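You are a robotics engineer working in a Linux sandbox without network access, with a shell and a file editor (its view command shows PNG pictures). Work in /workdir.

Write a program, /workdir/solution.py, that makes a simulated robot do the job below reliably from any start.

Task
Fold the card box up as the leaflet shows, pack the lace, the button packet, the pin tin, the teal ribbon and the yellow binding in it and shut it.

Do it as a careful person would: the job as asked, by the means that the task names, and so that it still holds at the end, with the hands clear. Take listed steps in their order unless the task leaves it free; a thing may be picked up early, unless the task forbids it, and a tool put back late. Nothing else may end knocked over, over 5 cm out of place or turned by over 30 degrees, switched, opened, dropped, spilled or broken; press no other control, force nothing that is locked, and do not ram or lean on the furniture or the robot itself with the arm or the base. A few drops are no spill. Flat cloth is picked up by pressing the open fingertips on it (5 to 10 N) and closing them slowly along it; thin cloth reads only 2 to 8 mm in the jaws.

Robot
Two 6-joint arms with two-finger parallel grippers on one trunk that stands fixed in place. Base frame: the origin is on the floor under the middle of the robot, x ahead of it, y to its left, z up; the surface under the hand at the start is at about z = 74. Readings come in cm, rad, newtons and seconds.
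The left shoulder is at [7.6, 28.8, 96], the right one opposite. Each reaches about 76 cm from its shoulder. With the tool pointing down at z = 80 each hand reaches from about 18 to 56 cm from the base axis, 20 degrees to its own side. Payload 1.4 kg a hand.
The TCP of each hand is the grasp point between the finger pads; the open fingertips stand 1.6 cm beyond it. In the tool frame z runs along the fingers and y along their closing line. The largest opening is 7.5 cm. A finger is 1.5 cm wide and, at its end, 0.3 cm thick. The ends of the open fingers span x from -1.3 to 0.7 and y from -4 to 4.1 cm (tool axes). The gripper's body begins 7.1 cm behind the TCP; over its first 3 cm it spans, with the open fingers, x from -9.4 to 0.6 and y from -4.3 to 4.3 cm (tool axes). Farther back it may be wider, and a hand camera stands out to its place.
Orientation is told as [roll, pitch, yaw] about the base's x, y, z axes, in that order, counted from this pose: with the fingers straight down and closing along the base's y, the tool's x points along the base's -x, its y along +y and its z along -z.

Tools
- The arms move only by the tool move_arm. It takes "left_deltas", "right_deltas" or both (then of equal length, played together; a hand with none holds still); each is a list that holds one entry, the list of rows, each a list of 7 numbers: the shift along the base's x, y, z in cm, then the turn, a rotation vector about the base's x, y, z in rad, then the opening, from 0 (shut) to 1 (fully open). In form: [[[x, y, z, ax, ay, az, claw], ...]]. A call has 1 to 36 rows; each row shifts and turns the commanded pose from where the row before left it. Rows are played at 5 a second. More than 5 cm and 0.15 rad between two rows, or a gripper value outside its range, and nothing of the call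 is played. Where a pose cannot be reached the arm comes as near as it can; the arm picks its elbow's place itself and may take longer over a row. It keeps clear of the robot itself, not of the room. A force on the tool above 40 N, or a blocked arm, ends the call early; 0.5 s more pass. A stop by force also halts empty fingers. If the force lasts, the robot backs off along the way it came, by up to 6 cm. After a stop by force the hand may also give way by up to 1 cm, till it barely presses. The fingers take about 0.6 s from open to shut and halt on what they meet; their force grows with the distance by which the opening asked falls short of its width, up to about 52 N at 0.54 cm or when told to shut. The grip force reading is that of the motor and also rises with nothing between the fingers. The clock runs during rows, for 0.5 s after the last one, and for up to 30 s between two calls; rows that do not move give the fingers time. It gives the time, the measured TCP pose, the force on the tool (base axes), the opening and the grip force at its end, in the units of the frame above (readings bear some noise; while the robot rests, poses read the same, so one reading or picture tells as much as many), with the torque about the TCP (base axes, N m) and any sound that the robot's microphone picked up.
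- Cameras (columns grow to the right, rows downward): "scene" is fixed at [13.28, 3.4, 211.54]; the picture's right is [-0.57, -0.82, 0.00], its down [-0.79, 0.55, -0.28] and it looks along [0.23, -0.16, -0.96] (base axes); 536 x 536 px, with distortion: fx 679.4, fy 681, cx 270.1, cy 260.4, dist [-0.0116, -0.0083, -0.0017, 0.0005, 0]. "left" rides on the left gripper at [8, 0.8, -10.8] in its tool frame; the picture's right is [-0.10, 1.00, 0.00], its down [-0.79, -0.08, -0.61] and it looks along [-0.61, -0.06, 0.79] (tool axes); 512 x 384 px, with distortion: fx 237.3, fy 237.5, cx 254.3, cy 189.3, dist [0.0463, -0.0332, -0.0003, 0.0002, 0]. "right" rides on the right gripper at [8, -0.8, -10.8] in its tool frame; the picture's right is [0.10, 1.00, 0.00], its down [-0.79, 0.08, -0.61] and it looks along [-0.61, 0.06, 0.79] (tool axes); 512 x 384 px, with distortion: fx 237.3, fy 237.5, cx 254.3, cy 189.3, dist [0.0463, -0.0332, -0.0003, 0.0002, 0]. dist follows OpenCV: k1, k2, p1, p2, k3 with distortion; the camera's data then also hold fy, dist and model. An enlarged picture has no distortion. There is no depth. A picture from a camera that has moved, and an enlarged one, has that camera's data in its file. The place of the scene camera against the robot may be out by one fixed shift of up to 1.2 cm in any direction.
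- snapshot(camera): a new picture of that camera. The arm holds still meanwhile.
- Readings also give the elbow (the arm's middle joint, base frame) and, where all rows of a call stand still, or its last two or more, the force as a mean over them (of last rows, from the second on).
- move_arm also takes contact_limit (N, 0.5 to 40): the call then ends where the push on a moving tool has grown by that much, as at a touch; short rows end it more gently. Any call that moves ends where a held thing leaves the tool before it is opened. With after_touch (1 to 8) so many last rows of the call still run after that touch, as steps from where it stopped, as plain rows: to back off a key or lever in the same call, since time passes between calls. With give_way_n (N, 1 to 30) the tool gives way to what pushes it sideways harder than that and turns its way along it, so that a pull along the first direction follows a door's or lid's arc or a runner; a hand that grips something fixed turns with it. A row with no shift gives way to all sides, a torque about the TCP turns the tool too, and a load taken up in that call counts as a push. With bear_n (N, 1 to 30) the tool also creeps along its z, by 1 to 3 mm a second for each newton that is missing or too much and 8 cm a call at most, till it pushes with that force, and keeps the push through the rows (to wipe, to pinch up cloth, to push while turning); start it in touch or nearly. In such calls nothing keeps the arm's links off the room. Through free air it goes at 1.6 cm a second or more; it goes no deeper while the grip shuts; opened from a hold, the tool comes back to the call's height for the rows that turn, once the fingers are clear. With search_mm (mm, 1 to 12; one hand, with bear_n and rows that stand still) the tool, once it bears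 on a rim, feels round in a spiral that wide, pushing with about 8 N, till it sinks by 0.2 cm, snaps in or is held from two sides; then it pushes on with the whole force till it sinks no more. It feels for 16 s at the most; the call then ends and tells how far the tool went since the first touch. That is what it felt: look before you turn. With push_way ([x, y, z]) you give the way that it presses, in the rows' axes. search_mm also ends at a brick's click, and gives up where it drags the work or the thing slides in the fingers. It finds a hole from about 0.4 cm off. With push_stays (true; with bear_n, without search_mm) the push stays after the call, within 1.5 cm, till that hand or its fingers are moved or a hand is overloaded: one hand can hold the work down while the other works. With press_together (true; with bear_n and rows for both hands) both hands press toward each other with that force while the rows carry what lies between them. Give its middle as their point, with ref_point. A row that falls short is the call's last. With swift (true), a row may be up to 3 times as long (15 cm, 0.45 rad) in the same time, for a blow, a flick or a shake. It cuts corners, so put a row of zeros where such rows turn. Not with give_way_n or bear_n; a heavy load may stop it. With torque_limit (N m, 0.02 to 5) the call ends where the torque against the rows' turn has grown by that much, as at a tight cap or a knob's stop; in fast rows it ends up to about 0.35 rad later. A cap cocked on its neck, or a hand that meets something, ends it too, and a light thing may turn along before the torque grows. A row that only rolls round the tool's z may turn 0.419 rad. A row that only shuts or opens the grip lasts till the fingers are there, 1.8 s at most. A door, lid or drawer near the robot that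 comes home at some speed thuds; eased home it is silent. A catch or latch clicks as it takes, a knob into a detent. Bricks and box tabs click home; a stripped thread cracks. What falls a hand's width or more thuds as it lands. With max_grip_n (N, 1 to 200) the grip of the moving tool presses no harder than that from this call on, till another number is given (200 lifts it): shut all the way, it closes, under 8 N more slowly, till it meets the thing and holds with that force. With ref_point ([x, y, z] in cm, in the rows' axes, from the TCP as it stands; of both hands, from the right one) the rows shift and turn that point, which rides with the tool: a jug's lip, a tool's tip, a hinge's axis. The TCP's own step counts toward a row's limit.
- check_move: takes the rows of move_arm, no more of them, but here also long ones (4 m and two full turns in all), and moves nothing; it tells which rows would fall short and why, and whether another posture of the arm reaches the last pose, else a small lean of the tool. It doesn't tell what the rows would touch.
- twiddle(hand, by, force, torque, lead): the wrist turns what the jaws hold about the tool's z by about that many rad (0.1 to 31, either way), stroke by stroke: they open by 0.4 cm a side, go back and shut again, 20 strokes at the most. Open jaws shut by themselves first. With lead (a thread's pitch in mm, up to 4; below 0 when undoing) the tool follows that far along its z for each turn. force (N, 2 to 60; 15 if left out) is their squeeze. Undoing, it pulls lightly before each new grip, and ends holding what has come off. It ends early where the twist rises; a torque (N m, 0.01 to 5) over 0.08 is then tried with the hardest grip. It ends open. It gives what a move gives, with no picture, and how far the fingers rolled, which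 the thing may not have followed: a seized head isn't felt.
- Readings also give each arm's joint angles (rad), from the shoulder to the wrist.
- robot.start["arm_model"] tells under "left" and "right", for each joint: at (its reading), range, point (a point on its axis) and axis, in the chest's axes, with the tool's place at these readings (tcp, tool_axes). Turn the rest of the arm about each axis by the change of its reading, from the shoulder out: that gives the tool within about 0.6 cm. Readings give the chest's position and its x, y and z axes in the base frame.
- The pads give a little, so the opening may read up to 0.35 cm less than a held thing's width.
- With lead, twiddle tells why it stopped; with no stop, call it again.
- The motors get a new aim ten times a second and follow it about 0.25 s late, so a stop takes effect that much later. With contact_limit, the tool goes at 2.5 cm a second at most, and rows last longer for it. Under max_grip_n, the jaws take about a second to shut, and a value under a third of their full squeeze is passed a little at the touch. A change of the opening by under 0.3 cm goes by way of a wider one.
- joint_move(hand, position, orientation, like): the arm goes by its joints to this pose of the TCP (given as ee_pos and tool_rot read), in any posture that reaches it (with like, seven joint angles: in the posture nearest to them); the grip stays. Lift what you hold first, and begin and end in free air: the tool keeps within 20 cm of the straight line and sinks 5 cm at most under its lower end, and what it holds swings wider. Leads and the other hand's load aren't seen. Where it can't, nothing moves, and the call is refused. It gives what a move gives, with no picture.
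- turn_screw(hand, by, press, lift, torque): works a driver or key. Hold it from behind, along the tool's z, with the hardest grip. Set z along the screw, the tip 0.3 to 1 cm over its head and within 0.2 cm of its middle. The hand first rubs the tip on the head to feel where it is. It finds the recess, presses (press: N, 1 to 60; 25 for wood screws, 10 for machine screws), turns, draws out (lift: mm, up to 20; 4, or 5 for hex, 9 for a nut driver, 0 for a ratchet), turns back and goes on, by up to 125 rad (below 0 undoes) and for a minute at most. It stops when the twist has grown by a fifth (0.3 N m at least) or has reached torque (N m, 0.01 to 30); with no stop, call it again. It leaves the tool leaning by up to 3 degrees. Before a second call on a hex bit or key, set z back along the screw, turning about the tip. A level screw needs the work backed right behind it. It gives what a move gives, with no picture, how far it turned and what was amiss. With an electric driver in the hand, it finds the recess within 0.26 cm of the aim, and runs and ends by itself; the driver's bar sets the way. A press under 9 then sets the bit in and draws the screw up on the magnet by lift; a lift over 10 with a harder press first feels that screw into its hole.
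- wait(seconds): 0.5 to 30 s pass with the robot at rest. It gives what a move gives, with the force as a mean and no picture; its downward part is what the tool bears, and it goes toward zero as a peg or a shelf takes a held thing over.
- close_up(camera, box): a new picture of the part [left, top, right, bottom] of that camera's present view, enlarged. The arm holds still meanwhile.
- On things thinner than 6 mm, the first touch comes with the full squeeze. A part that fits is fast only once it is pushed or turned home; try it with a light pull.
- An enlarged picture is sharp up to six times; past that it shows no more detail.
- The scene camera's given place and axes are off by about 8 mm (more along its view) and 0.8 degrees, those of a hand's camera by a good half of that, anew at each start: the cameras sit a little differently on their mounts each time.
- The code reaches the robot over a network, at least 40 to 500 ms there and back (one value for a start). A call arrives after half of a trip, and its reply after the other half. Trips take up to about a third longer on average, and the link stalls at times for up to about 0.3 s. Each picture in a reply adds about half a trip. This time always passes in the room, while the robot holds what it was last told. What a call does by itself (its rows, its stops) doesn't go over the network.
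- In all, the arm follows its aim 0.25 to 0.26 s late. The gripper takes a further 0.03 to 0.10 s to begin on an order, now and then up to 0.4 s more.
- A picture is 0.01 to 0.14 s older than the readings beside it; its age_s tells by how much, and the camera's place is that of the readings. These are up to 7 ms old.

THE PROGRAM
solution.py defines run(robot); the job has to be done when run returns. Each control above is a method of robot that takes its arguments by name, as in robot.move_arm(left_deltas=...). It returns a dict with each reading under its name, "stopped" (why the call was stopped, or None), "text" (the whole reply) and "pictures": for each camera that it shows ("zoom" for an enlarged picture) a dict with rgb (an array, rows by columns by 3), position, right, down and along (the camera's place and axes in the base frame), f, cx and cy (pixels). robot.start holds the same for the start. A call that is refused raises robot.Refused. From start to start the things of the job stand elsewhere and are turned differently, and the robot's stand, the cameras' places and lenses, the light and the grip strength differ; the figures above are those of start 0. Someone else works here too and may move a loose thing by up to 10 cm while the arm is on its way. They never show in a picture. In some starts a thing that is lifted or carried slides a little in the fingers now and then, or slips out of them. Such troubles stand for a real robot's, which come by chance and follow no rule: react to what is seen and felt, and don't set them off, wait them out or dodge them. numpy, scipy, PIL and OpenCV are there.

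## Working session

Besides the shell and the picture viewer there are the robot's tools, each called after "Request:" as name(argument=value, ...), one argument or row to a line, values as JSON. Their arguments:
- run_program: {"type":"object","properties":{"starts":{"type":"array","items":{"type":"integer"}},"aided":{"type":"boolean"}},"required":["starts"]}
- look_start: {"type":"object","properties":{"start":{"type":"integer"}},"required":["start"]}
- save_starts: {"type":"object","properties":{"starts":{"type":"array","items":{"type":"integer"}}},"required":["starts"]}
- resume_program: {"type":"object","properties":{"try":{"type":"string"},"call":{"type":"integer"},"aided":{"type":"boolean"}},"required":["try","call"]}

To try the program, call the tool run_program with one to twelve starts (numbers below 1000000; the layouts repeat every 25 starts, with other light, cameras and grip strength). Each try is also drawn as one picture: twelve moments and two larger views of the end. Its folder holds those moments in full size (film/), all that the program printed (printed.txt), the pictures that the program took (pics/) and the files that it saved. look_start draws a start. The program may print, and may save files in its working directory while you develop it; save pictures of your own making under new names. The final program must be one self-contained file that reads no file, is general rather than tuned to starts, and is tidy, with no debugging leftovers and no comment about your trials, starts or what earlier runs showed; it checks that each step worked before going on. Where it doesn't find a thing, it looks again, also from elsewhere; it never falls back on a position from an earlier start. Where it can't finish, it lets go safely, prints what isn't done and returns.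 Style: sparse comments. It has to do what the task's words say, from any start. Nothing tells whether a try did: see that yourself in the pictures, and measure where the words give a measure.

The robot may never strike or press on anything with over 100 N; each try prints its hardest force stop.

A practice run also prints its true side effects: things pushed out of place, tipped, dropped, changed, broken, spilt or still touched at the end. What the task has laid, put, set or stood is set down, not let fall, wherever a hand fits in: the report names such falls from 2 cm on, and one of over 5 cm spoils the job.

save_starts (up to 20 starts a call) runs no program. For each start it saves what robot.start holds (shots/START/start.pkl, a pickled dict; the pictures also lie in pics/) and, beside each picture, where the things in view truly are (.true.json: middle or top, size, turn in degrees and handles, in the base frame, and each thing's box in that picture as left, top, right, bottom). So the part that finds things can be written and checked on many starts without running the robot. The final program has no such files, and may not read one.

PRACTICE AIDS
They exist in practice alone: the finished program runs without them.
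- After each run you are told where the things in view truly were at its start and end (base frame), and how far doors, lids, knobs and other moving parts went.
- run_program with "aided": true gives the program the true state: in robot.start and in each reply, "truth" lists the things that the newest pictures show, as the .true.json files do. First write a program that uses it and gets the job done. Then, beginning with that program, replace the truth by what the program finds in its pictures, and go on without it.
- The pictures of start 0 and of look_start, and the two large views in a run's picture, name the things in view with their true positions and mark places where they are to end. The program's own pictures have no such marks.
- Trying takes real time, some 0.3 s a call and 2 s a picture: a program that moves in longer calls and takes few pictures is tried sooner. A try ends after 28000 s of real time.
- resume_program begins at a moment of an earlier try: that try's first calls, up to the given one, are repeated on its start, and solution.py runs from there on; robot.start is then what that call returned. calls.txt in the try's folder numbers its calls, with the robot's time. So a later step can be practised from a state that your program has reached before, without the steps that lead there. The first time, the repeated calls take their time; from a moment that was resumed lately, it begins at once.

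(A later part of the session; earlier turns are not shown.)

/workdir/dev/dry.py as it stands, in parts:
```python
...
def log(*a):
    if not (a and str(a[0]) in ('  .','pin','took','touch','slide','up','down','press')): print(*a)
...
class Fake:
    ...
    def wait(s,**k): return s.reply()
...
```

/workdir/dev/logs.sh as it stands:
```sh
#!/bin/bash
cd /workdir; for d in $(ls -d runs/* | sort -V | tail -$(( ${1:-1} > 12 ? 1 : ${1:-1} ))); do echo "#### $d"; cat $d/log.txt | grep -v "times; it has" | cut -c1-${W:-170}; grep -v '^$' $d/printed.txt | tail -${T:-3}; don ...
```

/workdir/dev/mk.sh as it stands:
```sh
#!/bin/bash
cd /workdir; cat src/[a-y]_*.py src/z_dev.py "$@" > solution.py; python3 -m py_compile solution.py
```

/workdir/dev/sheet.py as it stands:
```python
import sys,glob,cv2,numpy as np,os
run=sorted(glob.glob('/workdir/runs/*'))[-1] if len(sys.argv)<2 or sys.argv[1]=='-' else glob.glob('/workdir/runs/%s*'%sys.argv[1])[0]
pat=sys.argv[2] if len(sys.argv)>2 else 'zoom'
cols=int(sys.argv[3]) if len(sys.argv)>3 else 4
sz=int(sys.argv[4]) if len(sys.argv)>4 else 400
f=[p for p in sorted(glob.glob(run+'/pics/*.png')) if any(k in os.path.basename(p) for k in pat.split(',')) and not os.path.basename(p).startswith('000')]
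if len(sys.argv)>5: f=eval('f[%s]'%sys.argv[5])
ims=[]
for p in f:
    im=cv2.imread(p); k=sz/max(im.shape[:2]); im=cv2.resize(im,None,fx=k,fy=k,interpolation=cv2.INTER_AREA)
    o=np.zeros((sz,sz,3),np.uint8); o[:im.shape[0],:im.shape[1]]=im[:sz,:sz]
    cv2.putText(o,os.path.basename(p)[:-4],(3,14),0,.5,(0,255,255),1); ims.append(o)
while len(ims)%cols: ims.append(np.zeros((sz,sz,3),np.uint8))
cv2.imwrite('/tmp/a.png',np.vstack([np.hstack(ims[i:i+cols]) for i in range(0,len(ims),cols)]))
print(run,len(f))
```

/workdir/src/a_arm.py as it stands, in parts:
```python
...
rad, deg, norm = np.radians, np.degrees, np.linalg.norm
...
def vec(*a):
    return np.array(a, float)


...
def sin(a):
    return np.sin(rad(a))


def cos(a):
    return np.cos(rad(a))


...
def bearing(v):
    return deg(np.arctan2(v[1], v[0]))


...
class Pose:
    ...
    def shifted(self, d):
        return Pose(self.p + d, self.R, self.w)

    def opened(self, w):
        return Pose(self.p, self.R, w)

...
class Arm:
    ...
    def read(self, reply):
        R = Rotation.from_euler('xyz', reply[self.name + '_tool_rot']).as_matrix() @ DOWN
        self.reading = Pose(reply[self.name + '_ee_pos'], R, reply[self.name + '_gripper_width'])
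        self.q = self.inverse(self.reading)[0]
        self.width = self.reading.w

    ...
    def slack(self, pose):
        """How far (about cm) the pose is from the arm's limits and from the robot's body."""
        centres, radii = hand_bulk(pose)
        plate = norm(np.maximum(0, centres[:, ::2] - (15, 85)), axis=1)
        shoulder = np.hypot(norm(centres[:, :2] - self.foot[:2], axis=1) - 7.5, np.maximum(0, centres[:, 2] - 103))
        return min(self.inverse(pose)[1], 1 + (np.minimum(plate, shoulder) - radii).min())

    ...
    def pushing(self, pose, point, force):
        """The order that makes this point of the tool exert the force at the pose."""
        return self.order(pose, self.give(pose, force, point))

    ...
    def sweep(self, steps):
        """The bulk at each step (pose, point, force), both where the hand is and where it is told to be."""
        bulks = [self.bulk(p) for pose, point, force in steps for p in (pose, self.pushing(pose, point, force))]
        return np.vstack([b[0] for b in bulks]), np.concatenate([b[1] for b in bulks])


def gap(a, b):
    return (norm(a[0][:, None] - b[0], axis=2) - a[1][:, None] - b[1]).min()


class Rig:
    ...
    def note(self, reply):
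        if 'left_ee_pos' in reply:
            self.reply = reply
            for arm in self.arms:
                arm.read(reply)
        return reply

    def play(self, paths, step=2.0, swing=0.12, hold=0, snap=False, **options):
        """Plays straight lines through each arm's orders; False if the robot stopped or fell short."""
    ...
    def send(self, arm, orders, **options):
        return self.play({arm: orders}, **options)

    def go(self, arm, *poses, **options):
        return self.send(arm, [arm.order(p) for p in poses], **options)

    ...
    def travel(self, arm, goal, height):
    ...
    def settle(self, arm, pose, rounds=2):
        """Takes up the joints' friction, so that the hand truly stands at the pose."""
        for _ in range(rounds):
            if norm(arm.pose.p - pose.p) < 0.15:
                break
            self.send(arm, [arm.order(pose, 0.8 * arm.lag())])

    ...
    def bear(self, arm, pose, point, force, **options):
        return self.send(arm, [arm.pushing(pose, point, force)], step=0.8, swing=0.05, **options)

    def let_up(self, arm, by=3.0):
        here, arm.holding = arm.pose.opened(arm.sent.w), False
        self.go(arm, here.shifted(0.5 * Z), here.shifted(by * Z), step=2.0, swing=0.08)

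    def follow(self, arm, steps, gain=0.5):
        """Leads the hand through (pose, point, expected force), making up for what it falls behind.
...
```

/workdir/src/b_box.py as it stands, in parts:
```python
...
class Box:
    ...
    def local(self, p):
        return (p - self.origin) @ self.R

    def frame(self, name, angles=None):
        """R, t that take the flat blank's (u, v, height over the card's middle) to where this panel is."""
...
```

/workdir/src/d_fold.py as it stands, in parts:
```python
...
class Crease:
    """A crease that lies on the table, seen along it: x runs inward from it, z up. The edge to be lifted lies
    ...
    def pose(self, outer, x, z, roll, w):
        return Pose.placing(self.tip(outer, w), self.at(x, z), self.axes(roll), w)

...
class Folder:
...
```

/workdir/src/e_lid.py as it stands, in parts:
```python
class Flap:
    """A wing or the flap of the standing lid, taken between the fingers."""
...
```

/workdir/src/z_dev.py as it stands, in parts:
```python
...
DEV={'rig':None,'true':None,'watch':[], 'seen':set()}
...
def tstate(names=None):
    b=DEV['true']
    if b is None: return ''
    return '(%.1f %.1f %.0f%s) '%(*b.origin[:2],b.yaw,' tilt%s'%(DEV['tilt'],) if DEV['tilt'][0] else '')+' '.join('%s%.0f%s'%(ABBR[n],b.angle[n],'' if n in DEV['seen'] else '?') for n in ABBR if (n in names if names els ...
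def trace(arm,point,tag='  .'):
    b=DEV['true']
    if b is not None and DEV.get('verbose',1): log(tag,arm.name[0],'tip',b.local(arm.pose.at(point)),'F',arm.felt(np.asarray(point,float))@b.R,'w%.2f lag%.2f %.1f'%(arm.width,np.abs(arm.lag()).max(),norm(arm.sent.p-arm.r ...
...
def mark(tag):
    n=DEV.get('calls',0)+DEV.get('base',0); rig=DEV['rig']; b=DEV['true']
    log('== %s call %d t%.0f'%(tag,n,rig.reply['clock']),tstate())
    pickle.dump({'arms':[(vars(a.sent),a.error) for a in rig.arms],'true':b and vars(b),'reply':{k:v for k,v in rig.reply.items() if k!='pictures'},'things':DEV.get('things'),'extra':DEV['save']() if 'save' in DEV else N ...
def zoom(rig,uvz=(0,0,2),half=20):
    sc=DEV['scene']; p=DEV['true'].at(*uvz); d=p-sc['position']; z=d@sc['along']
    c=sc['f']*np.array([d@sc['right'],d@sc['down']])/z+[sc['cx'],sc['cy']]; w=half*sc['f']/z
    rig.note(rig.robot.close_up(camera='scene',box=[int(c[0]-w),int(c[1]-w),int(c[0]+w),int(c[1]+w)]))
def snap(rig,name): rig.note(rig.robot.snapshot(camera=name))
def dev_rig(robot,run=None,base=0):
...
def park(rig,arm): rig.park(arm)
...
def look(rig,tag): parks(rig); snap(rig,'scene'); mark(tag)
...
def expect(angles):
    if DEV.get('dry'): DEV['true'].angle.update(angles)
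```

View /tmp/a.png

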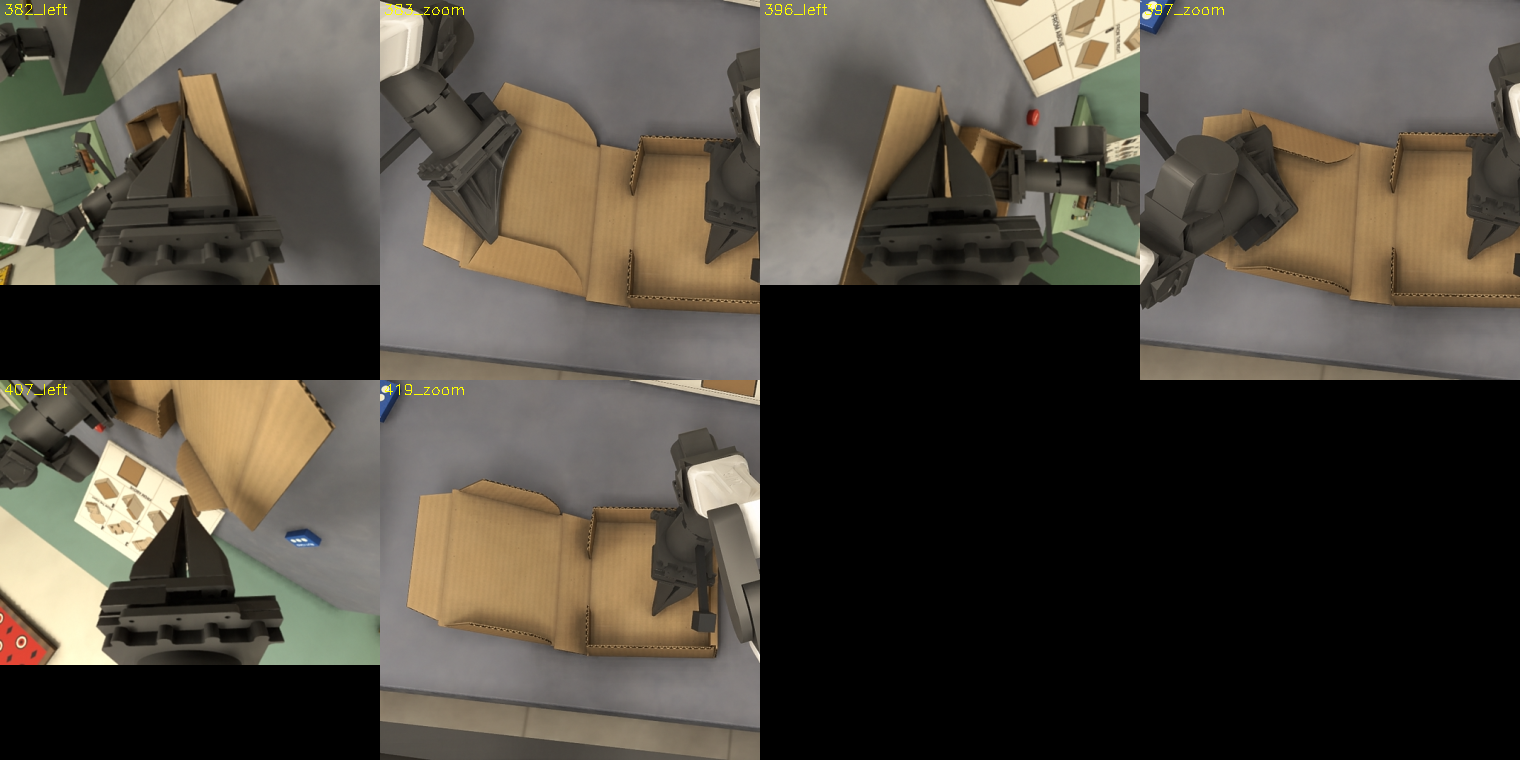

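```bash
cd /workdir && cat > dev/c1.py <<'E'
import copy
def lidlook(rig,box):
    R,t=box.frame('lid'); zoom(rig,box.local(R@(0,22,0)+t),9); log('   lid',tstate(['back','lid','flap','near wing','far wing']))
def flap(rig,fo,box,to=110):
    arm=rig.left; lidlook(rig,box)
    b0=copy.deepcopy(box); lean=box.angle['back']+box.angle['lid']-35
    F=lambda a,w,r=1.3: Flap(b0,'flap',np.interp(a,[20,100],[0,lean])).flap(a,-30,w,1,0,r)
    log('slack',[round(arm.slack(F(a,0)),1) for a in (0,30,60,100,110)])
    rig.travel(arm,F(0,6,6),74+22); rig.go(arm,F(0,6)); rig.settle(arm,F(0,6),1)
    rig.send(arm,[arm.sent.opened(0)],hold=2,max_grip_n=200); trace(arm,1.6*Z,'grip')
    for g in ((25,50),(75,100),(to,)):
        rig.go(arm,*[F(a,0) for a in g],step=1.2,swing=.1); trace(arm,1.6*Z,'flap %d'%g[-1])
    rig.go(arm,F(85,0),F(60,0),step=1.2,swing=.1); rig.go(arm,F(60,4),snap=True,hold=2); rig.go(arm,F(60,4,7))
    rig.park(arm); expect({'flap':58}); lidlook(rig,box); mark('flap')
def shut(rig,fo,box):
    L,R=rig.left,rig.right
    rig.let_up(R,8)
    W=6.3
    def push(c,a,s=None,off=.45):
        s=s or np.interp(a,[60,75,90,110,135],[13.5,10,7,6,5.5]); b=min(a,90)
        return c.pose(-1,-4.8*cos(b)-s*cos(a)-off*sin(a),4.8*sin(b)+s*sin(a)-off*cos(a),np.interp(a,[90,110,135,160,180],[-55,-50,-45,-32,-20]),W), c.tip(-1,W), np.interp(a,[40,90],[0,20])/s*(Z*cos(a)-c.out*sin(a))
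    a0=box.angle['back']+box.angle['lid']
    m,k=max((min(L.slack(push(Crease(box,'back',*k,1),a)[0]) for a in (a0,60,90,135,160,180))-abs(k[2])/10,k) for k in itertools.product((0,),(-1,1),(-20,-10,0,10,20))); log('left',m,k)
    c=Crease(box,'back',*k,1)
    def tuck(f,th,fl,r=2.7,off=.45):
        d=th-fl; x=16.3-15.29*cos(th)-r*cos(d)+off*sin(d); z=4.8+15.29*sin(th)+r*sin(d)+off*cos(d)
        return f.pose(0,x,z,-45,0), f.tip(0,0), np.interp(fl,[58,108],[0,15])/r*(f.out*sin(d)-Z*cos(d))
    m,k=max((min(R.slack(p) for f in [Crease(box,'front',*k,1)] for p in (f.pose(0,-.3,3.3,-45,0),tuck(f,20,58,off=3)[0],tuck(f,12,108)[0]))-abs(k[2])/10,k) for k in itertools.product((0,),(-1,1),(-20,-10,0,10,20))); log('right',m,k)
    f=Crease(box,'front',*k,1)
    log('room',gap(L.sweep([push(c,160),push(c,170)]),R.sweep([tuck(f,20,58,off=3),tuck(f,12,108)])))
    rig.travel(R,f.pose(0,-1.5,3.3,-45,0),74+8); rig.go(R,f.pose(0,-.5,3.3,-45,0)); rig.settle(R,f.pose(0,-.5,3.3,-45,0),1); R.holding=True
    first=push(c,a0,13.5,2.5)[0]
    rig.travel(L,first.shifted(6*c.out),74+15); rig.go(L,first)
    for g in ((a0+5,60),(75,90),(105,115),(125,),(135,),(145,),(153,),(160,)):
        rig.send(L,[L.pushing(*push(c,a)) for a in g],step=1.5,swing=.08); trace(L,c.tip(-1,W),'push %d'%g[-1])
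        if g[-1] in (90,135,160): zoom(rig,(0,2,8),16); log('   ',tstate())
    snap(rig,'right'); mark('lowered')
    rig.go(R,f.pose(0,-3,3.5,-45,0),f.pose(0,-4,10,-45,0),tuck(f,20,58,off=2)[0])
    for fl in (65,85,100,110):
        rig.send(R,[R.pushing(*tuck(f,20,fl))],step=1); trace(R,f.tip(0,0),'tuck %d'%fl)
    snap(rig,'right'); log('   ',tstate())
    for th in (17,14,11):
        rig.play({L:[L.pushing(*push(c,180-th))],R:[R.pushing(*tuck(f,th,110 if th>12 else 106,2.7 if th>12 else 2.2))]},step=.7); trace(R,f.tip(0,0),'down %d'%th); trace(L,c.tip(-1,W),'    ')
    snap(rig,'right'); log('   ',tstate())
    rig.go(R,R.pose.shifted(2.5*f.out+1.5*Z).opened(0)); trace(R,f.tip(0,0),'away')
    p,tip,_=push(c,180)
    for force in (4,8,13):
        rig.bear(L,p,tip,-force*Z); trace(L,tip,'press %d'%force)
    snap(rig,'right'); zoom(rig,(0,0,5),14); mark('pressed')
    rig.let_up(L,6); R.holding=False; snap(rig,'right'); log(tstate()); rig.note(rig.robot.wait(seconds=10)); snap(rig,'right'); log(tstate()); look(rig,'shut'); zoom(rig,(0,0,5),14); log(tstate())
def run(robot):
  try:
    rig=dev_rig(robot,'074',346); box=DEV['true']; fo=Folder(rig,box); fo.table_edge=22; rig.right.holding=True
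    DEV['watch']=['back','lid','near wing','far wing','flap']; expect({'lid':-4})
    flap(rig,fo,box)
    if box.angle['flap']>30: shut(rig,fo,box)
  except Trouble as e: log(e)
E
dev/mk.sh dev/c1.py && python3 dev/dry.py | sed 's/np.float64//g' | cut -c1-130 | grep -v "^   "
```

```text
slack [(7.7), (10.9), (12.0), (8.1), (3.7)]
grip l tip [-0.   25.8  12.23] F [-0.  0.  0.] w0.00 lag0.00 0.0 (39.2 -7.5 5) B38? L-4? nw85? fw83? fl-7?
flap 50 l tip [ 0.   24.75 12.97] F [-0. -0. -0.] w0.00 lag0.00 0.0 (39.2 -7.5 5) B38? L-4? nw85? fw83? fl-7?
flap 100 l tip [ 0.   23.5  12.87] F [ 0.  0. -0.] w0.00 lag0.00 0.0 (39.2 -7.5 5) B38? L-4? nw85? fw83? fl-7?
flap 110 l tip [ 0.   23.36 12.69] F [ 0. -0. -0.] w0.00 lag0.00 0.0 (39.2 -7.5 5) B38? L-4? nw85? fw83? fl-7?
== flap call 359 t22 (39.2 -7.5 5) nW89? fW89? nF90? fF90? nB88? fB84? F89? T85? I94? B38? L-4? nw85? fw83? fl58?
left 10.276812656929536 (0, -1, 0)
right 14.190257949292025 (0, 1, 10)
room 7.294307131505345
push 60 l tip [-0.02 17.56 15.98] F [-0.  0.  0.] w6.30 lag0.00 0.0 (39.2 -7.5 5) B38? L-4? nw85? fw83? fl58?
push 90 l tip [-0.09  8.06 12.42] F [-0.  0.  0.] w6.30 lag0.00 0.0 (39.2 -7.5 5) B38? L-4? nw85? fw83? fl58?
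push 115 l tip [-0.16  5.64 10.37] F [-0.  0.  0.] w6.30 lag0.00 0.0 (39.2 -7.5 5) B38? L-4? nw85? fw83? fl58?
push 125 l tip [-0.21  4.98  9.44] F [ 0.  0. -0.] w6.30 lag0.00 0.0 (39.2 -7.5 5) B38? L-4? nw85? fw83? fl58?
push 135 l tip [-0.27  4.51  8.38] F [-0. -0. -0.] w6.30 lag0.00 0.0 (39.2 -7.5 5) B38? L-4? nw85? fw83? fl58?
push 145 l tip [-0.32  4.06  7.44] F [ 0. -0. -0.] w6.30 lag0.00 0.0 (39.2 -7.5 5) B38? L-4? nw85? fw83? fl58?
push 153 l tip [-0.37  3.81  6.63] F [0. 0. 0.] w6.30 lag0.00 0.0 (39.2 -7.5 5) B38? L-4? nw85? fw83? fl58?
push 160 l tip [-0.4   3.69  5.89] F [-0. -0. -0.] w6.30 lag0.00 0.0 (39.2 -7.5 5) B38? L-4? nw85? fw83? fl58?
== lowered call 376 t44 (39.2 -7.5 5) nW89? fW89? nF90? fF90? nB88? fB84? F89? T85? I94? B38? L-4? nw85? fw83? fl58?
tuck 65 r tip [-0.1  -8.36  8.47] F [-0. -0.  0.] w0.00 lag0.00 0.0 (39.2 -7.5 5) B38? L-4? nw85? fw83? fl58?
tuck 85 r tip [-0.41 -7.1   7.93] F [-0.  0.  0.] w0.00 lag0.00 0.0 (39.2 -7.5 5) B38? L-4? nw85? fw83? fl58?
tuck 100 r tip [-0.56 -5.81  8.1 ] F [-0.  0.  0.] w0.00 lag0.00 0.0 (39.2 -7.5 5) B38? L-4? nw85? fw83? fl58?
tuck 110 r tip [-0.58 -4.93  8.46] F [-0. -0.  0.] w0.00 lag0.00 0.0 (39.2 -7.5 5) B38? L-4? nw85? fw83? fl58?
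down 17 r tip [-0.56 -4.99  7.79] F [-0. -0.  0.] w0.00 lag0.00 0.0 (39.2 -7.5 5) B38? L-4? nw85? fw83? fl58?
down 14 r tip [-0.53 -5.03  7.1 ] F [ 0.  0. -0.] w0.00 lag0.00 0.0 (39.2 -7.5 5) B38? L-4? nw85? fw83? fl58?
down 11 r tip [-0.65 -4.99  7.  ] F [ 0. -0.  0.] w0.00 lag0.00 0.0 (39.2 -7.5 5) B38? L-4? nw85? fw83? fl58?
away r tip [-0.65 -7.49  8.49] F [-0. -0.  0.] w0.00 lag0.00 0.0 (39.2 -7.5 5) B38? L-4? nw85? fw83? fl58?
press 4 l tip [-0.53  3.92  3.64] F [-0.  0.  0.] w6.30 lag0.00 0.0 (39.2 -7.5 5) B38? L-4? nw85? fw83? fl58?
press 8 l tip [-1.11  5.26  1.97] F [0. 0. 0.] w6.30 lag0.00 0.0 (39.2 -7.5 5) B38? L-4? nw85? fw83? fl58?
press 13 l tip [-1.92  7.01  0.02] F [0. 0. 0.] w6.30 lag0.00 0.0 (39.2 -7.5 5) B38? L-4? nw85? fw83? fl58?
== pressed call 392 t60 (39.2 -7.5 5) nW89? fW89? nF90? fF90? nB88? fB84? F89? T85? I94? B38? L-4? nw85? fw83? fl58?
(39.2 -7.5 5) nW89? fW89? nF90? fF90? nB88? fB84? F89? T85? I94? B38? L-4? nw85? fw83? fl58?
(39.2 -7.5 5) nW89? fW89? nF90? fF90? nB88? fB84? F89? T85? I94? B38? L-4? nw85? fw83? fl58?
== shut call 399 t69 (39.2 -7.5 5) nW89? fW89? nF90? fF90? nB88? fB84? F89? T85? I94? B38? L-4? nw85? fw83? fl58?
(39.2 -7.5 5) nW89? fW89? nF90? fF90? nB88? fB84? F89? T85? I94? B38? L-4? nw85? fw83? fl58?
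cpu 0 sim 69 calls 54
```

Request:
resume_program(
  try="074_start14",
  call=346,
  aided=true,
)

```text
start 14: the program ran to its end; ended at 721 s after 14 calls; force stops 0; side effects: trim box is still touched; picture: runs/075_start14/film.png
truly, at the start (base frame, cm): card box middle [40.1, -4.6, 74.1], turned 10.0 degrees; lace middle [35.9, 34.5, 74.9], turned 166.0 degrees; card box inside top [40.1, -4.4, 74.3], turned 10.0 degrees; button packet middle [62.3, 33.9, 74.9], turned -16.0 degrees; pin tin middle [60.5, -25.9, 74.9], turned -12.0 degrees; teal ribbon middle [42.0, -30.7, 74.9], turned 151.0 degrees; yellow binding middle [49.5, -43.3, 74.9], turned 73.0 degrees; card box left back ear middle [26.9, 3.7, 74.1], turned to 0.0 degrees (shut 90.0, open 0.0); card box left lid wing middle [26.0, 14.1, 74.1], turned to 0.0 degrees (shut 90.0, open 0.0); card box back wall middle [38.2, 5.8, 74.1], turned to -0.0 degrees (shut 90.0, open 0.0); card box left side middle [28.7, -6.6, 74.1], turned to 0.0 degrees (shut 90.0, open 0.0); card box lid middle [36.4, 15.7, 74.1], turned to 0.0 degrees (shut 90.0, open 0.0); card box left front ear middle [30.6, -17.2, 74.1], turned to -0.0 degrees (shut 90.0, open 0.0); card box front wall middle [42.0, -15.0, 74.1], turned to -0.0 degrees (shut 90.0, open 0.0); card box wall top middle [42.5, -17.7, 74.1], turned to -0.0 degrees (shut 90.0, open 0.0); card box lid flap middle [34.7, 25.2, 74.1], turned to 0.0 degrees (shut 90.0, open 0.0)
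truly, at the end (base frame, cm): card box middle [39.2, -7.5, 74.1], turned 5.0 degrees; lace middle [35.9, 34.5, 74.9], turned 166.0 degrees; card box inside top [39.1, -7.4, 74.3], turned 5.0 degrees; button packet middle [62.3, 33.9, 74.9], turned -16.0 degrees; pin tin middle [60.5, -25.9, 74.9], turned -12.0 degrees; teal ribbon middle [42.0, -30.5, 74.9], turned 152.0 degrees; yellow binding middle [49.5, -43.3, 74.9], turned 73.0 degrees; card box left side middle [30.0, -8.4, 76.6], turned to 89.2 degrees (shut 90.0, open 0.0); card box inner wall middle [39.8, -15.0, 76.7], turned to 94.4 degrees (shut 90.0, open 0.0); card box left front ear middle [33.6, -15.9, 76.6], turned to 89.6 degrees (shut 90.0, open 0.0); card box front wall middle [39.9, -15.7, 76.6], turned to 89.4 degrees (shut 90.0, open 0.0); card box wall top middle [39.9, -15.4, 79.0], turned to 84.7 degrees (shut 90.0, open 0.0); card box left back ear middle [32.0, -0.2, 76.6], turned to 88.0 degrees (shut 90.0, open 0.0); card box back wall middle [38.2, 2.6, 75.5], turned to 33.9 degrees (shut 90.0, open 0.0); card box right side middle [48.3, -6.7, 76.6], turned to 88.9 degrees (shut 90.0, open 0.0); card box right back ear middle [44.9, 1.1, 76.6], turned to 83.7 degrees (shut 90.0, open 0.0)
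truly, parts that move: card box left back ear turns from 90 (shut) to 0 (open) degrees: 0 at the start, 0 to 90.1 on the way, 88 at the end; card box left lid wing turns from 90 (shut) to 0 (open) degrees: 0 at the start, 0 to 164.9 on the way, 84.7 at the end; card box back wall turns from 90 (shut) to 0 (open) degrees: -0 at the start, -0 to 90.5 on the way, 33.9 at the end; card box left side turns from 90 (shut) to 0 (open) degrees: 0 at the start, 0 to 89.3 on the way, 89.2 at the end; card box lid turns from 90 (shut) to 0 (open) degrees: 0 at the start, -17.8 to 31.2 on the way, -3.8 at the end; card box left front ear turns from 90 (shut) to 0 (open) degrees: -0 at the start, -0 to 89.8 on the way, 89.6 at the end; card box front wall turns from 90 (shut) to 0 (open) degrees: -0 at the start, -0 to 89.4 on the way, 89.4 at the end; card box wall top turns from 90 (shut) to 0 (open) degrees: -0 at the start, -0 to 84.8 on the way, 84.7 at the end
```

```bash
cd /workdir && W=170 dev/logs.sh 1 | sed 's/np.float64//g'; python3 dev/sheet.py - 'right,zoom' 5 320 -13:
```

```text
#### runs/075_start14
   lid (39.2 -7.5 5) B38 L17? nw85? fw83? fl-7?
slack [(12.8), (14.6), (13.1), (9.7), (5.4)]
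grip l tip [-0.12 21.61 16.42] F [-0.13 -0.6   0.25] w0.00 lag0.01 0.4 (39.2 -7.5 5) B38 L-4 nw85? fw83? fl-7
flap 50 l tip [ 0.05 22.79 14.95] F [-0.61 -0.45  0.93] w0.00 lag0.02 0.3 (39.2 -7.5 5) B38 L-4 nw85? fw83? fl-7
flap 100 l tip [-0.07 24.8  11.19] F [-0.54 -1.45  1.04] w0.00 lag0.03 0.5 (39.2 -7.5 5) B38? L-4 nw85 fw83? fl-7
flap 110 l tip [-0.07 24.62 10.91] F [-0.55 -1.76  1.23] w0.00 lag0.03 0.5 (39.2 -7.5 5) B38? L-4 nw85 fw83? fl-7
   lid (39.2 -7.5 5) B34 L-4? nw85? fw83? fl-7?
== flap call 360 t721 (39.2 -7.5 5) nW89 fW89 nF90 fF90? nB88 fB84 F89 T85 I94 B34 L-4? nw85? fw83? fl-7?
/workdir/runs/075_start14 2
```

View /tmp/a.png

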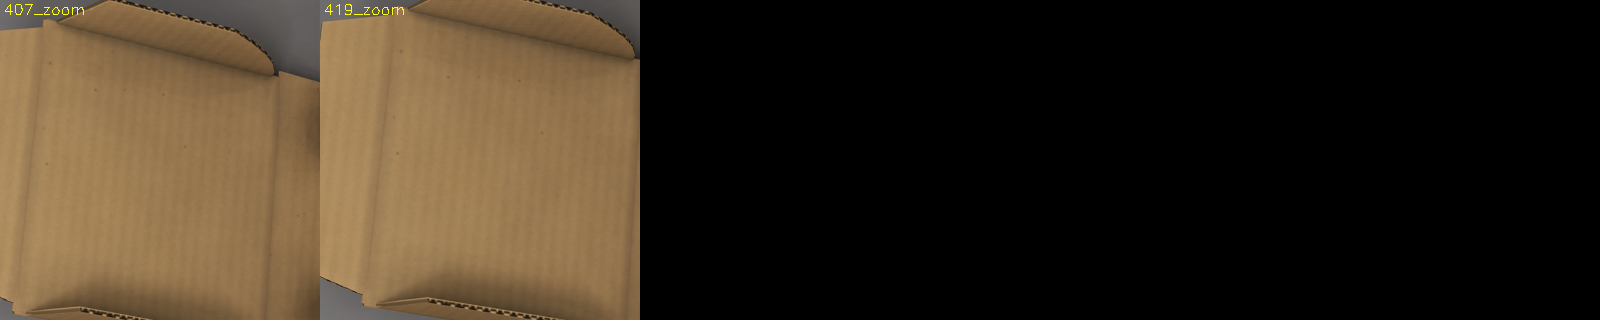

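```bash
cd /workdir && sed -i "s/expect({'lid':-4})/box.angle['lid']=-4/; s/    R,t=box.frame('lid'); zoom(rig,box.local(R@(0,22,0)+t),9); log/    snap(rig,'left'); log/" dev/c1.py && sed -i "s/rig.go(arm,F(60,4,7))/rig.go(arm,F(60,4,7)); lidlook(rig,box)/" dev/c1.py && dev/mk.sh dev/c1.py
```

```text
(no output)
```

Request:
resume_program(
  try="074_start14",
  call=346,
  aided=true,
)

```text
start 14: the program ran to its end; ended at 779 s after 57 calls; force stops 0; side effects: none; picture: runs/076_start14/film.png
truly, at the start (base frame, cm): card box middle [40.1, -4.6, 74.1], turned 10.0 degrees; lace middle [35.9, 34.5, 74.9], turned 166.0 degrees; card box inside top [40.1, -4.4, 74.3], turned 10.0 degrees; button packet middle [62.3, 33.9, 74.9], turned -16.0 degrees; pin tin middle [60.5, -25.9, 74.9], turned -12.0 degrees; teal ribbon middle [42.0, -30.7, 74.9], turned 151.0 degrees; yellow binding middle [49.5, -43.3, 74.9], turned 73.0 degrees; card box left back ear middle [26.9, 3.7, 74.1], turned to 0.0 degrees (shut 90.0, open 0.0); card box left lid wing middle [26.0, 14.1, 74.1], turned to 0.0 degrees (shut 90.0, open 0.0); card box back wall middle [38.2, 5.8, 74.1], turned to -0.0 degrees (shut 90.0, open 0.0); card box left side middle [28.7, -6.6, 74.1], turned to 0.0 degrees (shut 90.0, open 0.0); card box lid middle [36.4, 15.7, 74.1], turned to 0.0 degrees (shut 90.0, open 0.0); card box left front ear middle [30.6, -17.2, 74.1], turned to -0.0 degrees (shut 90.0, open 0.0); card box front wall middle [42.0, -15.0, 74.1], turned to -0.0 degrees (shut 90.0, open 0.0); card box wall top middle [42.5, -17.7, 74.1], turned to -0.0 degrees (shut 90.0, open 0.0); card box lid flap middle [34.7, 25.2, 74.1], turned to 0.0 degrees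 (shut 90.0, open 0.0)
truly, at the end (base frame, cm): card box middle [39.1, -10.1, 74.1], turned 6.0 degrees; lace middle [35.9, 34.5, 74.9], turned 166.0 degrees; card box inside top [39.0, -9.9, 74.3], turned 6.0 degrees; button packet middle [62.3, 33.9, 74.9], turned -16.0 degrees; pin tin middle [60.5, -25.9, 74.9], turned -12.0 degrees; teal ribbon middle [42.0, -30.5, 74.9], turned 152.0 degrees; yellow binding middle [49.5, -43.3, 74.9], turned 73.0 degrees; card box left front ear middle [33.6, -18.5, 76.6], turned to 89.6 degrees (shut 90.0, open 0.0); card box wall top middle [39.9, -17.9, 79.0], turned to 84.7 degrees (shut 90.0, open 0.0); card box front wall middle [39.9, -18.2, 76.6], turned to 89.4 degrees (shut 90.0, open 0.0); card box inner wall middle [39.8, -17.5, 76.7], turned to 94.4 degrees (shut 90.0, open 0.0); card box left side middle [29.9, -11.0, 76.6], turned to 89.3 degrees (shut 90.0, open 0.0); card box left lid wing middle [29.5, -3.2, 85.3], turned to 87.7 degrees (shut 90.0, open 0.0); card box lid flap middle [38.2, -2.2, 94.8], turned to -6.1 degrees (shut 90.0, open 0.0); card box left back ear middle [31.8, -2.9, 76.6], turned to 87.9 degrees (shut 90.0, open 0.0); card box lid middle [38.1, -0.5, 85.4], turned to 50.8 degrees (shut 90.0, open 0.0)
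truly, parts that move: card box left back ear turns from 90 (shut) to 0 (open) degrees: 0 at the start, 0 to 90.1 on the way, 87.9 at the end; card box left lid wing turns from 90 (shut) to 0 (open) degrees: 0 at the start, 0 to 87.7 on the way, 87.7 at the end; card box back wall turns from 90 (shut) to 0 (open) degrees: -0 at the start, -0 to 90.5 on the way, 67.2 at the end; card box left side turns from 90 (shut) to 0 (open) degrees: 0 at the start, 0 to 89.3 on the way, 89.3 at the end; card box lid turns from 90 (shut) to 0 (open) degrees: 0 at the start, -3.8 to 93 on the way, 50.8 at the end; card box left front ear turns from 90 (shut) to 0 (open) degrees: -0 at the start, -0 to 89.6 on the way, 89.6 at the end; card box front wall turns from 90 (shut) to 0 (open) degrees: -0 at the start, -0 to 89.4 on the way, 89.4 at the end; card box wall top turns from 90 (shut) to 0 (open) degrees: -0 at the start, -0 to 84.7 on the way, 84.7 at the end
```

```bash
cd /workdir && W=170 dev/logs.sh 1 | sed 's/np.float64//g'; python3 dev/sheet.py - 'right,zoom' 5 320 -10:
```

```text
#### runs/076_start14
   lid (39.2 -7.5 5) B38 L-4? nw85? fw83? fl-7?
slack [(7.7), (10.9), (12.0), (8.1), (3.7)]
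grip l tip [-0.09 25.84 12.07] F [ 1.2  -2.84 -1.01] w0.19 lag0.02 0.4 (39.2 -7.5 5) B37 L-3 nw85? fw83? fl-0
flap 50 l tip [ 0.26 24.95 12.95] F [-0.54 -0.35  0.49] w0.19 lag0.02 0.3 (39.1 -7.5 5) B33 L2 nw85? fw83? fl47
flap 100 l tip [ 0.77 23.78 12.74] F [-1.38 -1.34  1.27] w0.19 lag0.03 0.4 (39.1 -7.5 6) B33? L2 nw85 fw83? fl99
flap 110 l tip [ 0.8  23.66 12.42] F [-1.65 -1.85  1.64] w0.19 lag0.06 0.5 (39.1 -7.5 6) B33? L2 nw85 fw83? fl109
   lid (39.1 -7.5 6) B33 L-0? nw85? fw83? fl55
   lid (39.1 -7.5 6) B33 L-0? nw85? fw83? fl55?
== flap call 361 t723 (39.1 -7.5 6) nW89 fW89 nF90 fF90? nB88 fB84 F89 T85 I94 B33 nw85? fw83? fl55?
left 10.571805808381988 (0, -1, 0)
right 14.153232611299794 (0, 1, 10)
room 7.27081682407767
push 60 l tip [ 0.03 17.98 15.6 ] F [ 0.38 -2.64 -0.04] w6.28 lag0.02 0.6 (39.0 -7.5 6 tilt(1, 74.3)) B33? L2 nw85 fw83 fl55
push 90 l tip [ 0.04  8.62 12.68] F [ 0.27 -4.02 -1.81] w6.28 lag0.02 0.5 (39.0 -7.6 6) B83 L8 nw85 fw83 fl55?
    (39.0 -7.6 6) nW89? fW89? nF90 fF90? nB88? fB89 F89 T85 I94 B83 L8 nw85 fw83 fl55?
push 115 l tip [ 0.17  6.15 11.11] F [ 0.08 -4.57 -3.21] w6.33 lag0.02 0.8 (39.0 -7.6 6) B90 L18 nw85? fw83 fl55?
push 125 l tip [ 0.19  5.3  10.56] F [ 0.05 -4.3  -3.86] w6.33 lag0.04 1.0 (39.0 -7.6 6) B90 L27 nw85? fw83 fl55?
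push 135 l tip [0.19 4.54 9.79] F [ 0.02 -3.4  -4.1 ] w6.33 lag0.04 1.3 (39.0 -7.6 6) B90 L36 nw85? fw83 fl55?
    (39.0 -7.6 6) nW89? fW89? nF90 fF90? nB90 fB90 F89 T85 I94 B90 L36 nw85? fw83 fl55?
push 145 l tip [0.25 3.89 9.03] F [-0.08 -2.91 -4.43] w6.33 lag0.04 1.5 (39.0 -7.6 6) B90 L46 nw85? fw85 fl55?
push 153 l tip [0.3  3.38 8.38] F [-0.14 -2.16 -4.51] w6.35 lag0.04 1.7 (39.0 -7.6 6) B90 L54 nw85? fw85? fl54
push 160 l tip [0.31 3.08 7.68] F [-0.18 -1.53 -4.37] w6.35 lag0.04 1.8 (39.0 -7.6 6) B90 L62 nw85? fw85? fl54
    (39.0 -7.6 6) nW89? fW89? nF90 fF90? nB90 fB90 F89 T85 I94 B90 L62 nw85? fw85? fl54
== lowered call 379 t744 (39.0 -7.6 6) nW89? fW89? nF90 fF90? nB90 fB90 F89 T85 I94 B90 L62 nw85? fw85? fl54
tuck 65 r tip [ 0.09 -8.54  8.77] F [ 0.51  1.95 -1.83] w0.02 lag0.01 0.4 (39.0 -7.6 6) B90 L63 nw85? fw87? fl55
tuck 85 r tip [ 0.01 -7.81  7.88] F [ 0.36  3.44 -1.57] w0.02 lag0.02 0.8 (39.0 -7.6 6) B90 L63 nw85? fw87? fl68
tuck 100 r tip [-0.03 -7.02  7.45] F [ 0.1   4.33 -0.27] w0.02 lag0.05 1.4 (39.0 -7.6 6) B90 L63 nw85? fw87? fl82
tuck 110 r tip [-0.03 -6.41  7.41] F [0.02 4.83 0.57] w0.02 lag0.06 1.8 (39.0 -7.6 6) B90 L61 nw85? fw87? fl91
    (39.0 -7.6 6) nW89? fW89? nF90 fF90? nB90 fB90 F89 T85 I94 B90 L61 nw85? fw87? fl91
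down 17 r tip [-0.02 -6.29  7.2 ] F [ 0.34  5.16 -0.88] w0.02 lag0.06 1.5 (39.0 -7.6 6) B89 L62 nw85? fw87? fl92
     l tip [0.28 3.2  7.71] F [-0.07 -3.05 -6.17] w6.31 lag0.05 2.1 (39.0 -7.6 6) B89 L62 nw85? fw87? fl92
down 14 r tip [-0.04 -6.28  6.41] F [ 0.27  4.79 -0.44] w0.02 lag0.06 1.5 (39.0 -7.6 6) B89 L66 nw85? fw87? fl95
     l tip [0.3  3.13 7.48] F [-0.1  -3.   -6.43] w6.31 lag0.05 2.2 (39.0 -7.6 6) B89 L66 nw85? fw87? fl95
down 11 r tip [-0.06 -6.13  6.28] F [-0.11  4.1   0.08] w0.02 lag0.06 1.4 (39.0 -7.6 6) B89 L66 nw85? fw87? fl97
     l tip [0.3  3.14 7.44] F [-0.05 -3.62 -7.58] w6.31 lag0.05 2.4 (39.0 -7.6 6) B89 L66 nw85? fw87? fl97
    (39.0 -7.6 6) nW89? fW89? nF90 fF90? nB90 fB90 F89 T85 I94 B89 L66 nw85? fw87? fl97
away r tip [-0.2  -8.85  7.4 ] F [0.17 0.28 0.86] w0.02 lag0.02 0.4 (39.0 -7.6 6) B89 L70 nw85? fw87? fl54
press 4 l tip [0.33 2.87 6.89] F [-0.08 -3.18 -9.47] w6.31 lag0.08 3.2 (39.0 -7.6 6) B90 L70 nw85? fw87? fl46
press 8 l tip [0.32 3.12 6.32] F [ -0.27  -2.65 -11.98] w6.30 lag0.09 4.6 (39.0 -7.6 6) B86 L80 nw85? fw87? fl22
press 13 l tip [0.25 2.9  4.94] F [ -0.68  -0.16 -12.31] w6.35 lag0.11 5.9 (39.0 -7.2 6) B87 L93 nw85? fw87? fl-38
== pressed call 395 t759 (39.0 -7.2 6) nW89? fW89? nF90 fF90? nB89 fB90 F89 T85 I94 B87 L93 nw85? fw87? fl-38
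(39.0 -9.8 6) nW89? fW89? nF90 fF90? nB88 fB90? F89 T85 I94 B69 L58 nw88 fw87 fl-38?
(39.1 -9.9 6) nW89? fW89? nF90 fF90? nB88 fB90? F89 T85 I94 B68 L58 nw88 fw87 fl-38?
== shut call 402 t778 (39.1 -10.1 6) nW89 fW89? nF90 fF90? nB88 fB88? F89 T85 I94 B67? L51 nw88 fw87? fl-6
(39.1 -10.1 6) nW89 fW89? nF90 fF90? nB88 fB88? F89 T85 I94 B67? L51 nw88 fw87? fl-6
/workdir/runs/076_start14 10
```

View /tmp/a.png

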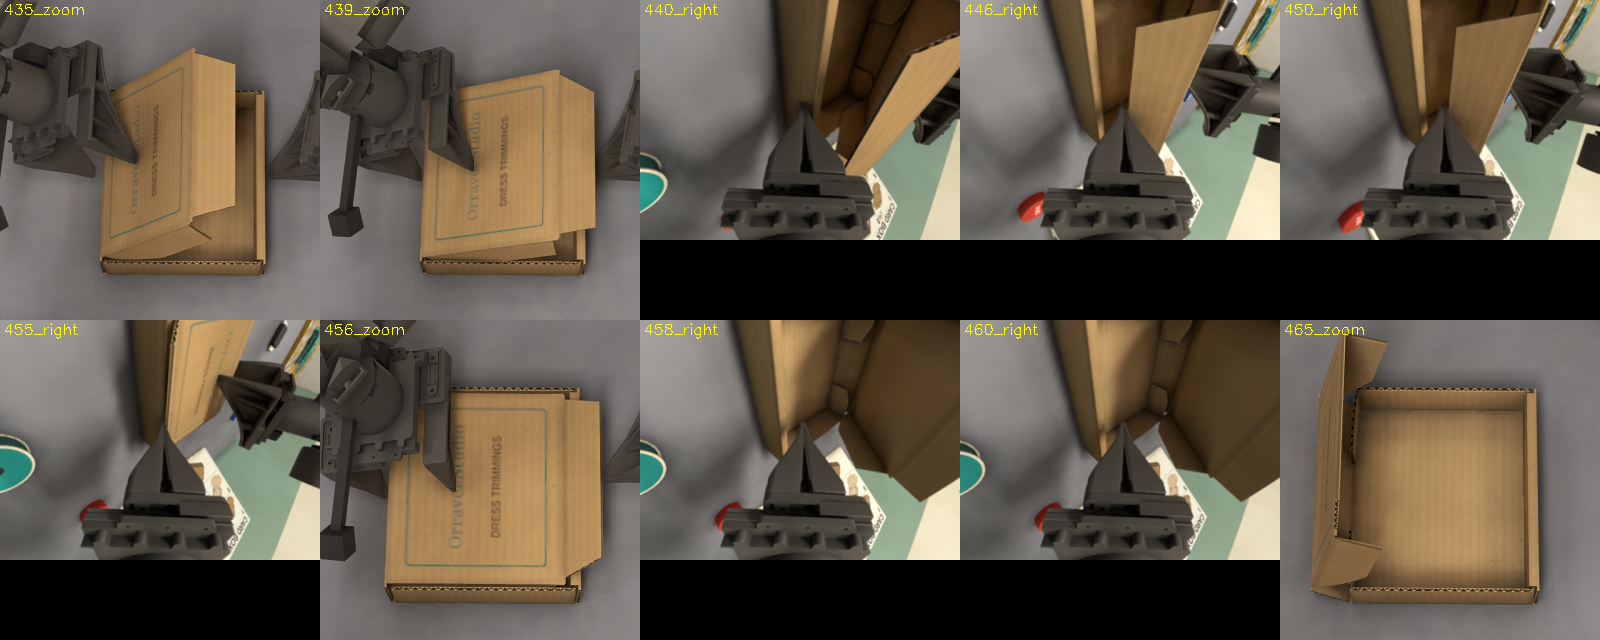

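```bash
cd /workdir && python3 - <<'E'
p='dev/c1.py'; s=open(p).read()
i=s.index("def shut("); j=s.index("def run(")
s=s[:i]+'''def shut(rig,fo,box):
    L,R=rig.left,rig.right
    rig.let_up(R,8)
    W=7.2
    def push(c,a,s=None,off=.15):
        s=s or np.interp(a,[60,75,90,110,135],[13.5,10,7.5,6.6,6.2]); b=min(a,90)
        return c.pose(-1,-4.8*cos(b)-s*cos(a)-off*sin(a),4.8*sin(b)+s*sin(a)-off*cos(a),np.interp(a,[90,110,135,160,180],[-55,-50,-48,-38,-20]),W), c.tip(-1,W), np.interp(a,[40,90],[0,24])/s*(Z*cos(a)-c.out*sin(a))
    a0=box.angle['back']+box.angle['lid']
    m,k=max((min(L.slack(push(Crease(box,'back',*k,1),a)[0]) for a in (a0,60,90,135,160,180))-abs(k[2])/10,k) for k in itertools.product((0,),(-1,1),(-20,-10,0,10,20))); log('left',m,k)
    c=Crease(box,'back',*k,1)
    def corner(f,th,fl,r=2.9):
        d=th-fl; U=vec(16.3-12.3*cos(th),4.95+12.3*sin(th)); P=vec(16.3-15.29*cos(th)-r*cos(d)+.15*sin(d),4.8+15.29*sin(th)+r*sin(d)+.15*cos(d))
        w=norm(U-P)
        return f.pose(-1,*U,-bearing(U-P),w), f.tip(1,w), np.interp(fl,[55,110],[0,13])/r*(f.out*sin(d)-Z*cos(d))-1.5*Z
    m,k=max((min(R.slack(p) for f in [Crease(box,'front',*k,1)] for p in (f.pose(0,-.3,3.3,-45,0),corner(f,30,45)[0],corner(f,10,112)[0]))-abs(k[2])/10,k) for k in itertools.product((0,),(-1,1),(-20,-10,0,10,20))); log('right',m,k)
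    f=Crease(box,'front',*k,1)
    log('room',gap(L.sweep([push(c,160)]),R.sweep([corner(f,30,45),corner(f,22,45),corner(f,10,112)])))
    rig.travel(R,f.pose(0,-1.5,3.3,-45,0),74+8); rig.go(R,f.pose(0,-.5,3.3,-45,0)); rig.settle(R,f.pose(0,-.5,3.3,-45,0),1); R.holding=True
    first=push(c,a0,13.5,2.5)[0]
    rig.travel(L,first.shifted(6*c.out),74+15); rig.go(L,first)
    for g in ((a0+5,60,75,90),(105,115,125,135),(145,153,160)):
        rig.send(L,[L.pushing(*push(c,a)) for a in g],step=1.5,swing=.08); trace(L,c.tip(-1,W),'push %d'%g[-1])
    snap(rig,'right'); mark('lowered')
    top=corner(f,27,48)[0]
    rig.go(R,f.pose(0,-4,4,-45,0),f.pose(0,-5,12,-35,0),top.shifted(2*Z),top,step=2.5); trace(R,f.tip(-1,top.w),'over')
    rig.follow(R,[corner(f,*k) for k in ((22,55),(22,80),(22,100),(22,115),(19,115),(15,114),(11,110,2.4))]); snap(rig,'right'); log('   ',tstate())
    U=lambda th: (16.3-12.3*cos(th),4.95+12.3*sin(th))
    rig.send(R,[R.pushing(f.pose(-1,*U(8),-12,6.5),f.tip(-1,6.5),-2.5*Z)],step=1); trace(R,f.tip(-1,6.5),'off flap')
    for force in (2,5,10):
        rig.bear(R,f.pose(-1,*U(0),-12,6.5),f.tip(-1,6.5),-force*Z); trace(R,f.tip(-1,6.5),'press %d'%force)
    snap(rig,'right'); zoom(rig,(0,0,5),14); mark('pressed')
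    rig.go(L,L.pose.shifted(1.0*c.out+.5*Z).opened(W)); rig.let_up(L,6); rig.let_up(R,5); snap(rig,'right'); log(tstate()); rig.note(rig.robot.wait(seconds=20)); snap(rig,'right'); log(tstate()); look(rig,'shut'); zoom(rig,(0,0,5),14); log(tstate())
'''+s[j:]
open(p,'w').write(s)
E
dev/mk.sh dev/c1.py && python3 dev/dry.py | sed 's/np.float64//g' | cut -c1-100 | grep -E "left|right|room|cpu|Err|over|flap r"
```

```text
left 10.181024989251398 (0, -1, 0)
right 10.944121790567477 (0, 1, 20)
room 4.5519531406489095
over r tip [ 0.01 -2.81 10.67] F [ 0.  0. -0.] w5.43 lag0.00 0.0 (39.2 -7.5 5) B38? L-4? nw85? fw83?
off flap r tip [-0.78 -4.52  6.  ] F [ 0.  0. -0.] w6.50 lag0.00 0.0 (39.2 -7.5 5) B38? L-4? nw85? f
cpu 0 sim 68 calls 48
```

Request:
resume_program(
  try="074_start14",
  call=346,
  aided=true,
)

```text
start 14: the program ran to its end; ended at 792 s after 50 calls; force stops 0; side effects: none; picture: runs/077_start14/film.png
truly, at the start (base frame, cm): card box middle [40.1, -4.6, 74.1], turned 10.0 degrees; lace middle [35.9, 34.5, 74.9], turned 166.0 degrees; card box inside top [40.1, -4.4, 74.3], turned 10.0 degrees; button packet middle [62.3, 33.9, 74.9], turned -16.0 degrees; pin tin middle [60.5, -25.9, 74.9], turned -12.0 degrees; teal ribbon middle [42.0, -30.7, 74.9], turned 151.0 degrees; yellow binding middle [49.5, -43.3, 74.9], turned 73.0 degrees; card box left back ear middle [26.9, 3.7, 74.1], turned to 0.0 degrees (shut 90.0, open 0.0); card box left lid wing middle [26.0, 14.1, 74.1], turned to 0.0 degrees (shut 90.0, open 0.0); card box back wall middle [38.2, 5.8, 74.1], turned to -0.0 degrees (shut 90.0, open 0.0); card box left side middle [28.7, -6.6, 74.1], turned to 0.0 degrees (shut 90.0, open 0.0); card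 box lid middle [36.4, 15.7, 74.1], turned to 0.0 degrees (shut 90.0, open 0.0); card box left front ear middle [30.6, -17.2, 74.1], turned to -0.0 degrees (shut 90.0, open 0.0); card box front wall middle [42.0, -15.0, 74.1], turned to -0.0 degrees (shut 90.0, open 0.0); card box wall top middle [42.5, -17.7, 74.1], turned to -0.0 degrees (shut 90.0, open 0.0); card box lid flap middle [34.7, 25.2, 74.1], turned to 0.0 degrees (shut 90.0, open 0.0)
truly, at the end (base frame, cm): card box middle [39.3, -6.8, 74.1], turned 8.0 degrees; lace middle [35.9, 34.5, 74.9], turned 166.0 degrees; card box inside top [39.3, -6.6, 74.3], turned 8.0 degrees; button packet middle [62.3, 33.9, 74.9], turned -16.0 degrees; pin tin middle [60.5, -25.9, 74.9], turned -12.0 degrees; teal ribbon middle [42.0, -30.5, 74.9], turned 152.0 degrees; yellow binding middle [49.5, -43.3, 74.9], turned 73.0 degrees; card box left front ear middle [34.1, -15.4, 76.6], turned to 89.6 degrees (shut 90.0, open 0.0); card box lid flap middle [40.2, -13.6, 80.9], turned to 88.6 degrees (shut 90.0, open 0.0); card box wall top middle [40.4, -14.6, 79.0], turned to 85.7 degrees (shut 90.0, open 0.0); card box front wall middle [40.4, -14.9, 76.6], turned to 89.4 degrees (shut 90.0, open 0.0); card box inner wall middle [40.3, -14.2, 76.6], turned to 93.4 degrees (shut 90.0, open 0.0); card box left lid wing middle [30.6, -7.7, 79.2], turned to 87.4 degrees (shut 90.0, open 0.0); card box left side middle [30.2, -8.0, 76.6], turned to 89.2 degrees (shut 90.0, open 0.0); card box lid middle [39.2, -5.7, 80.9], turned to 79.5 degrees (shut 90.0, open 0.0); card box left back ear middle [31.8, 0.1, 76.6], turned to 89.3 degrees (shut 90.0, open 0.0)
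truly, parts that move: card box left back ear turns from 90 (shut) to 0 (open) degrees: 0 at the start, 0 to 90.1 on the way, 89.3 at the end; card box left lid wing turns from 90 (shut) to 0 (open) degrees: 0 at the start, 0 to 87.4 on the way, 87.4 at the end; card box back wall turns from 90 (shut) to 0 (open) degrees: -0 at the start, -0 to 90.5 on the way, 85.9 at the end; card box left side turns from 90 (shut) to 0 (open) degrees: 0 at the start, 0 to 89.2 on the way, 89.2 at the end; card box lid turns from 90 (shut) to 0 (open) degrees: 0 at the start, -3.8 to 79.6 on the way, 79.5 at the end; card box left front ear turns from 90 (shut) to 0 (open) degrees: -0 at the start, -0 to 90 on the way, 89.6 at the end; card box front wall turns from 90 (shut) to 0 (open) degrees: -0 at the start, -0 to 90.5 on the way, 89.4 at the end; card box wall top turns from 90 (shut) to 0 (open) degrees: -0 at the start, -0 to 85.7 on the way, 85.7 at the end
```

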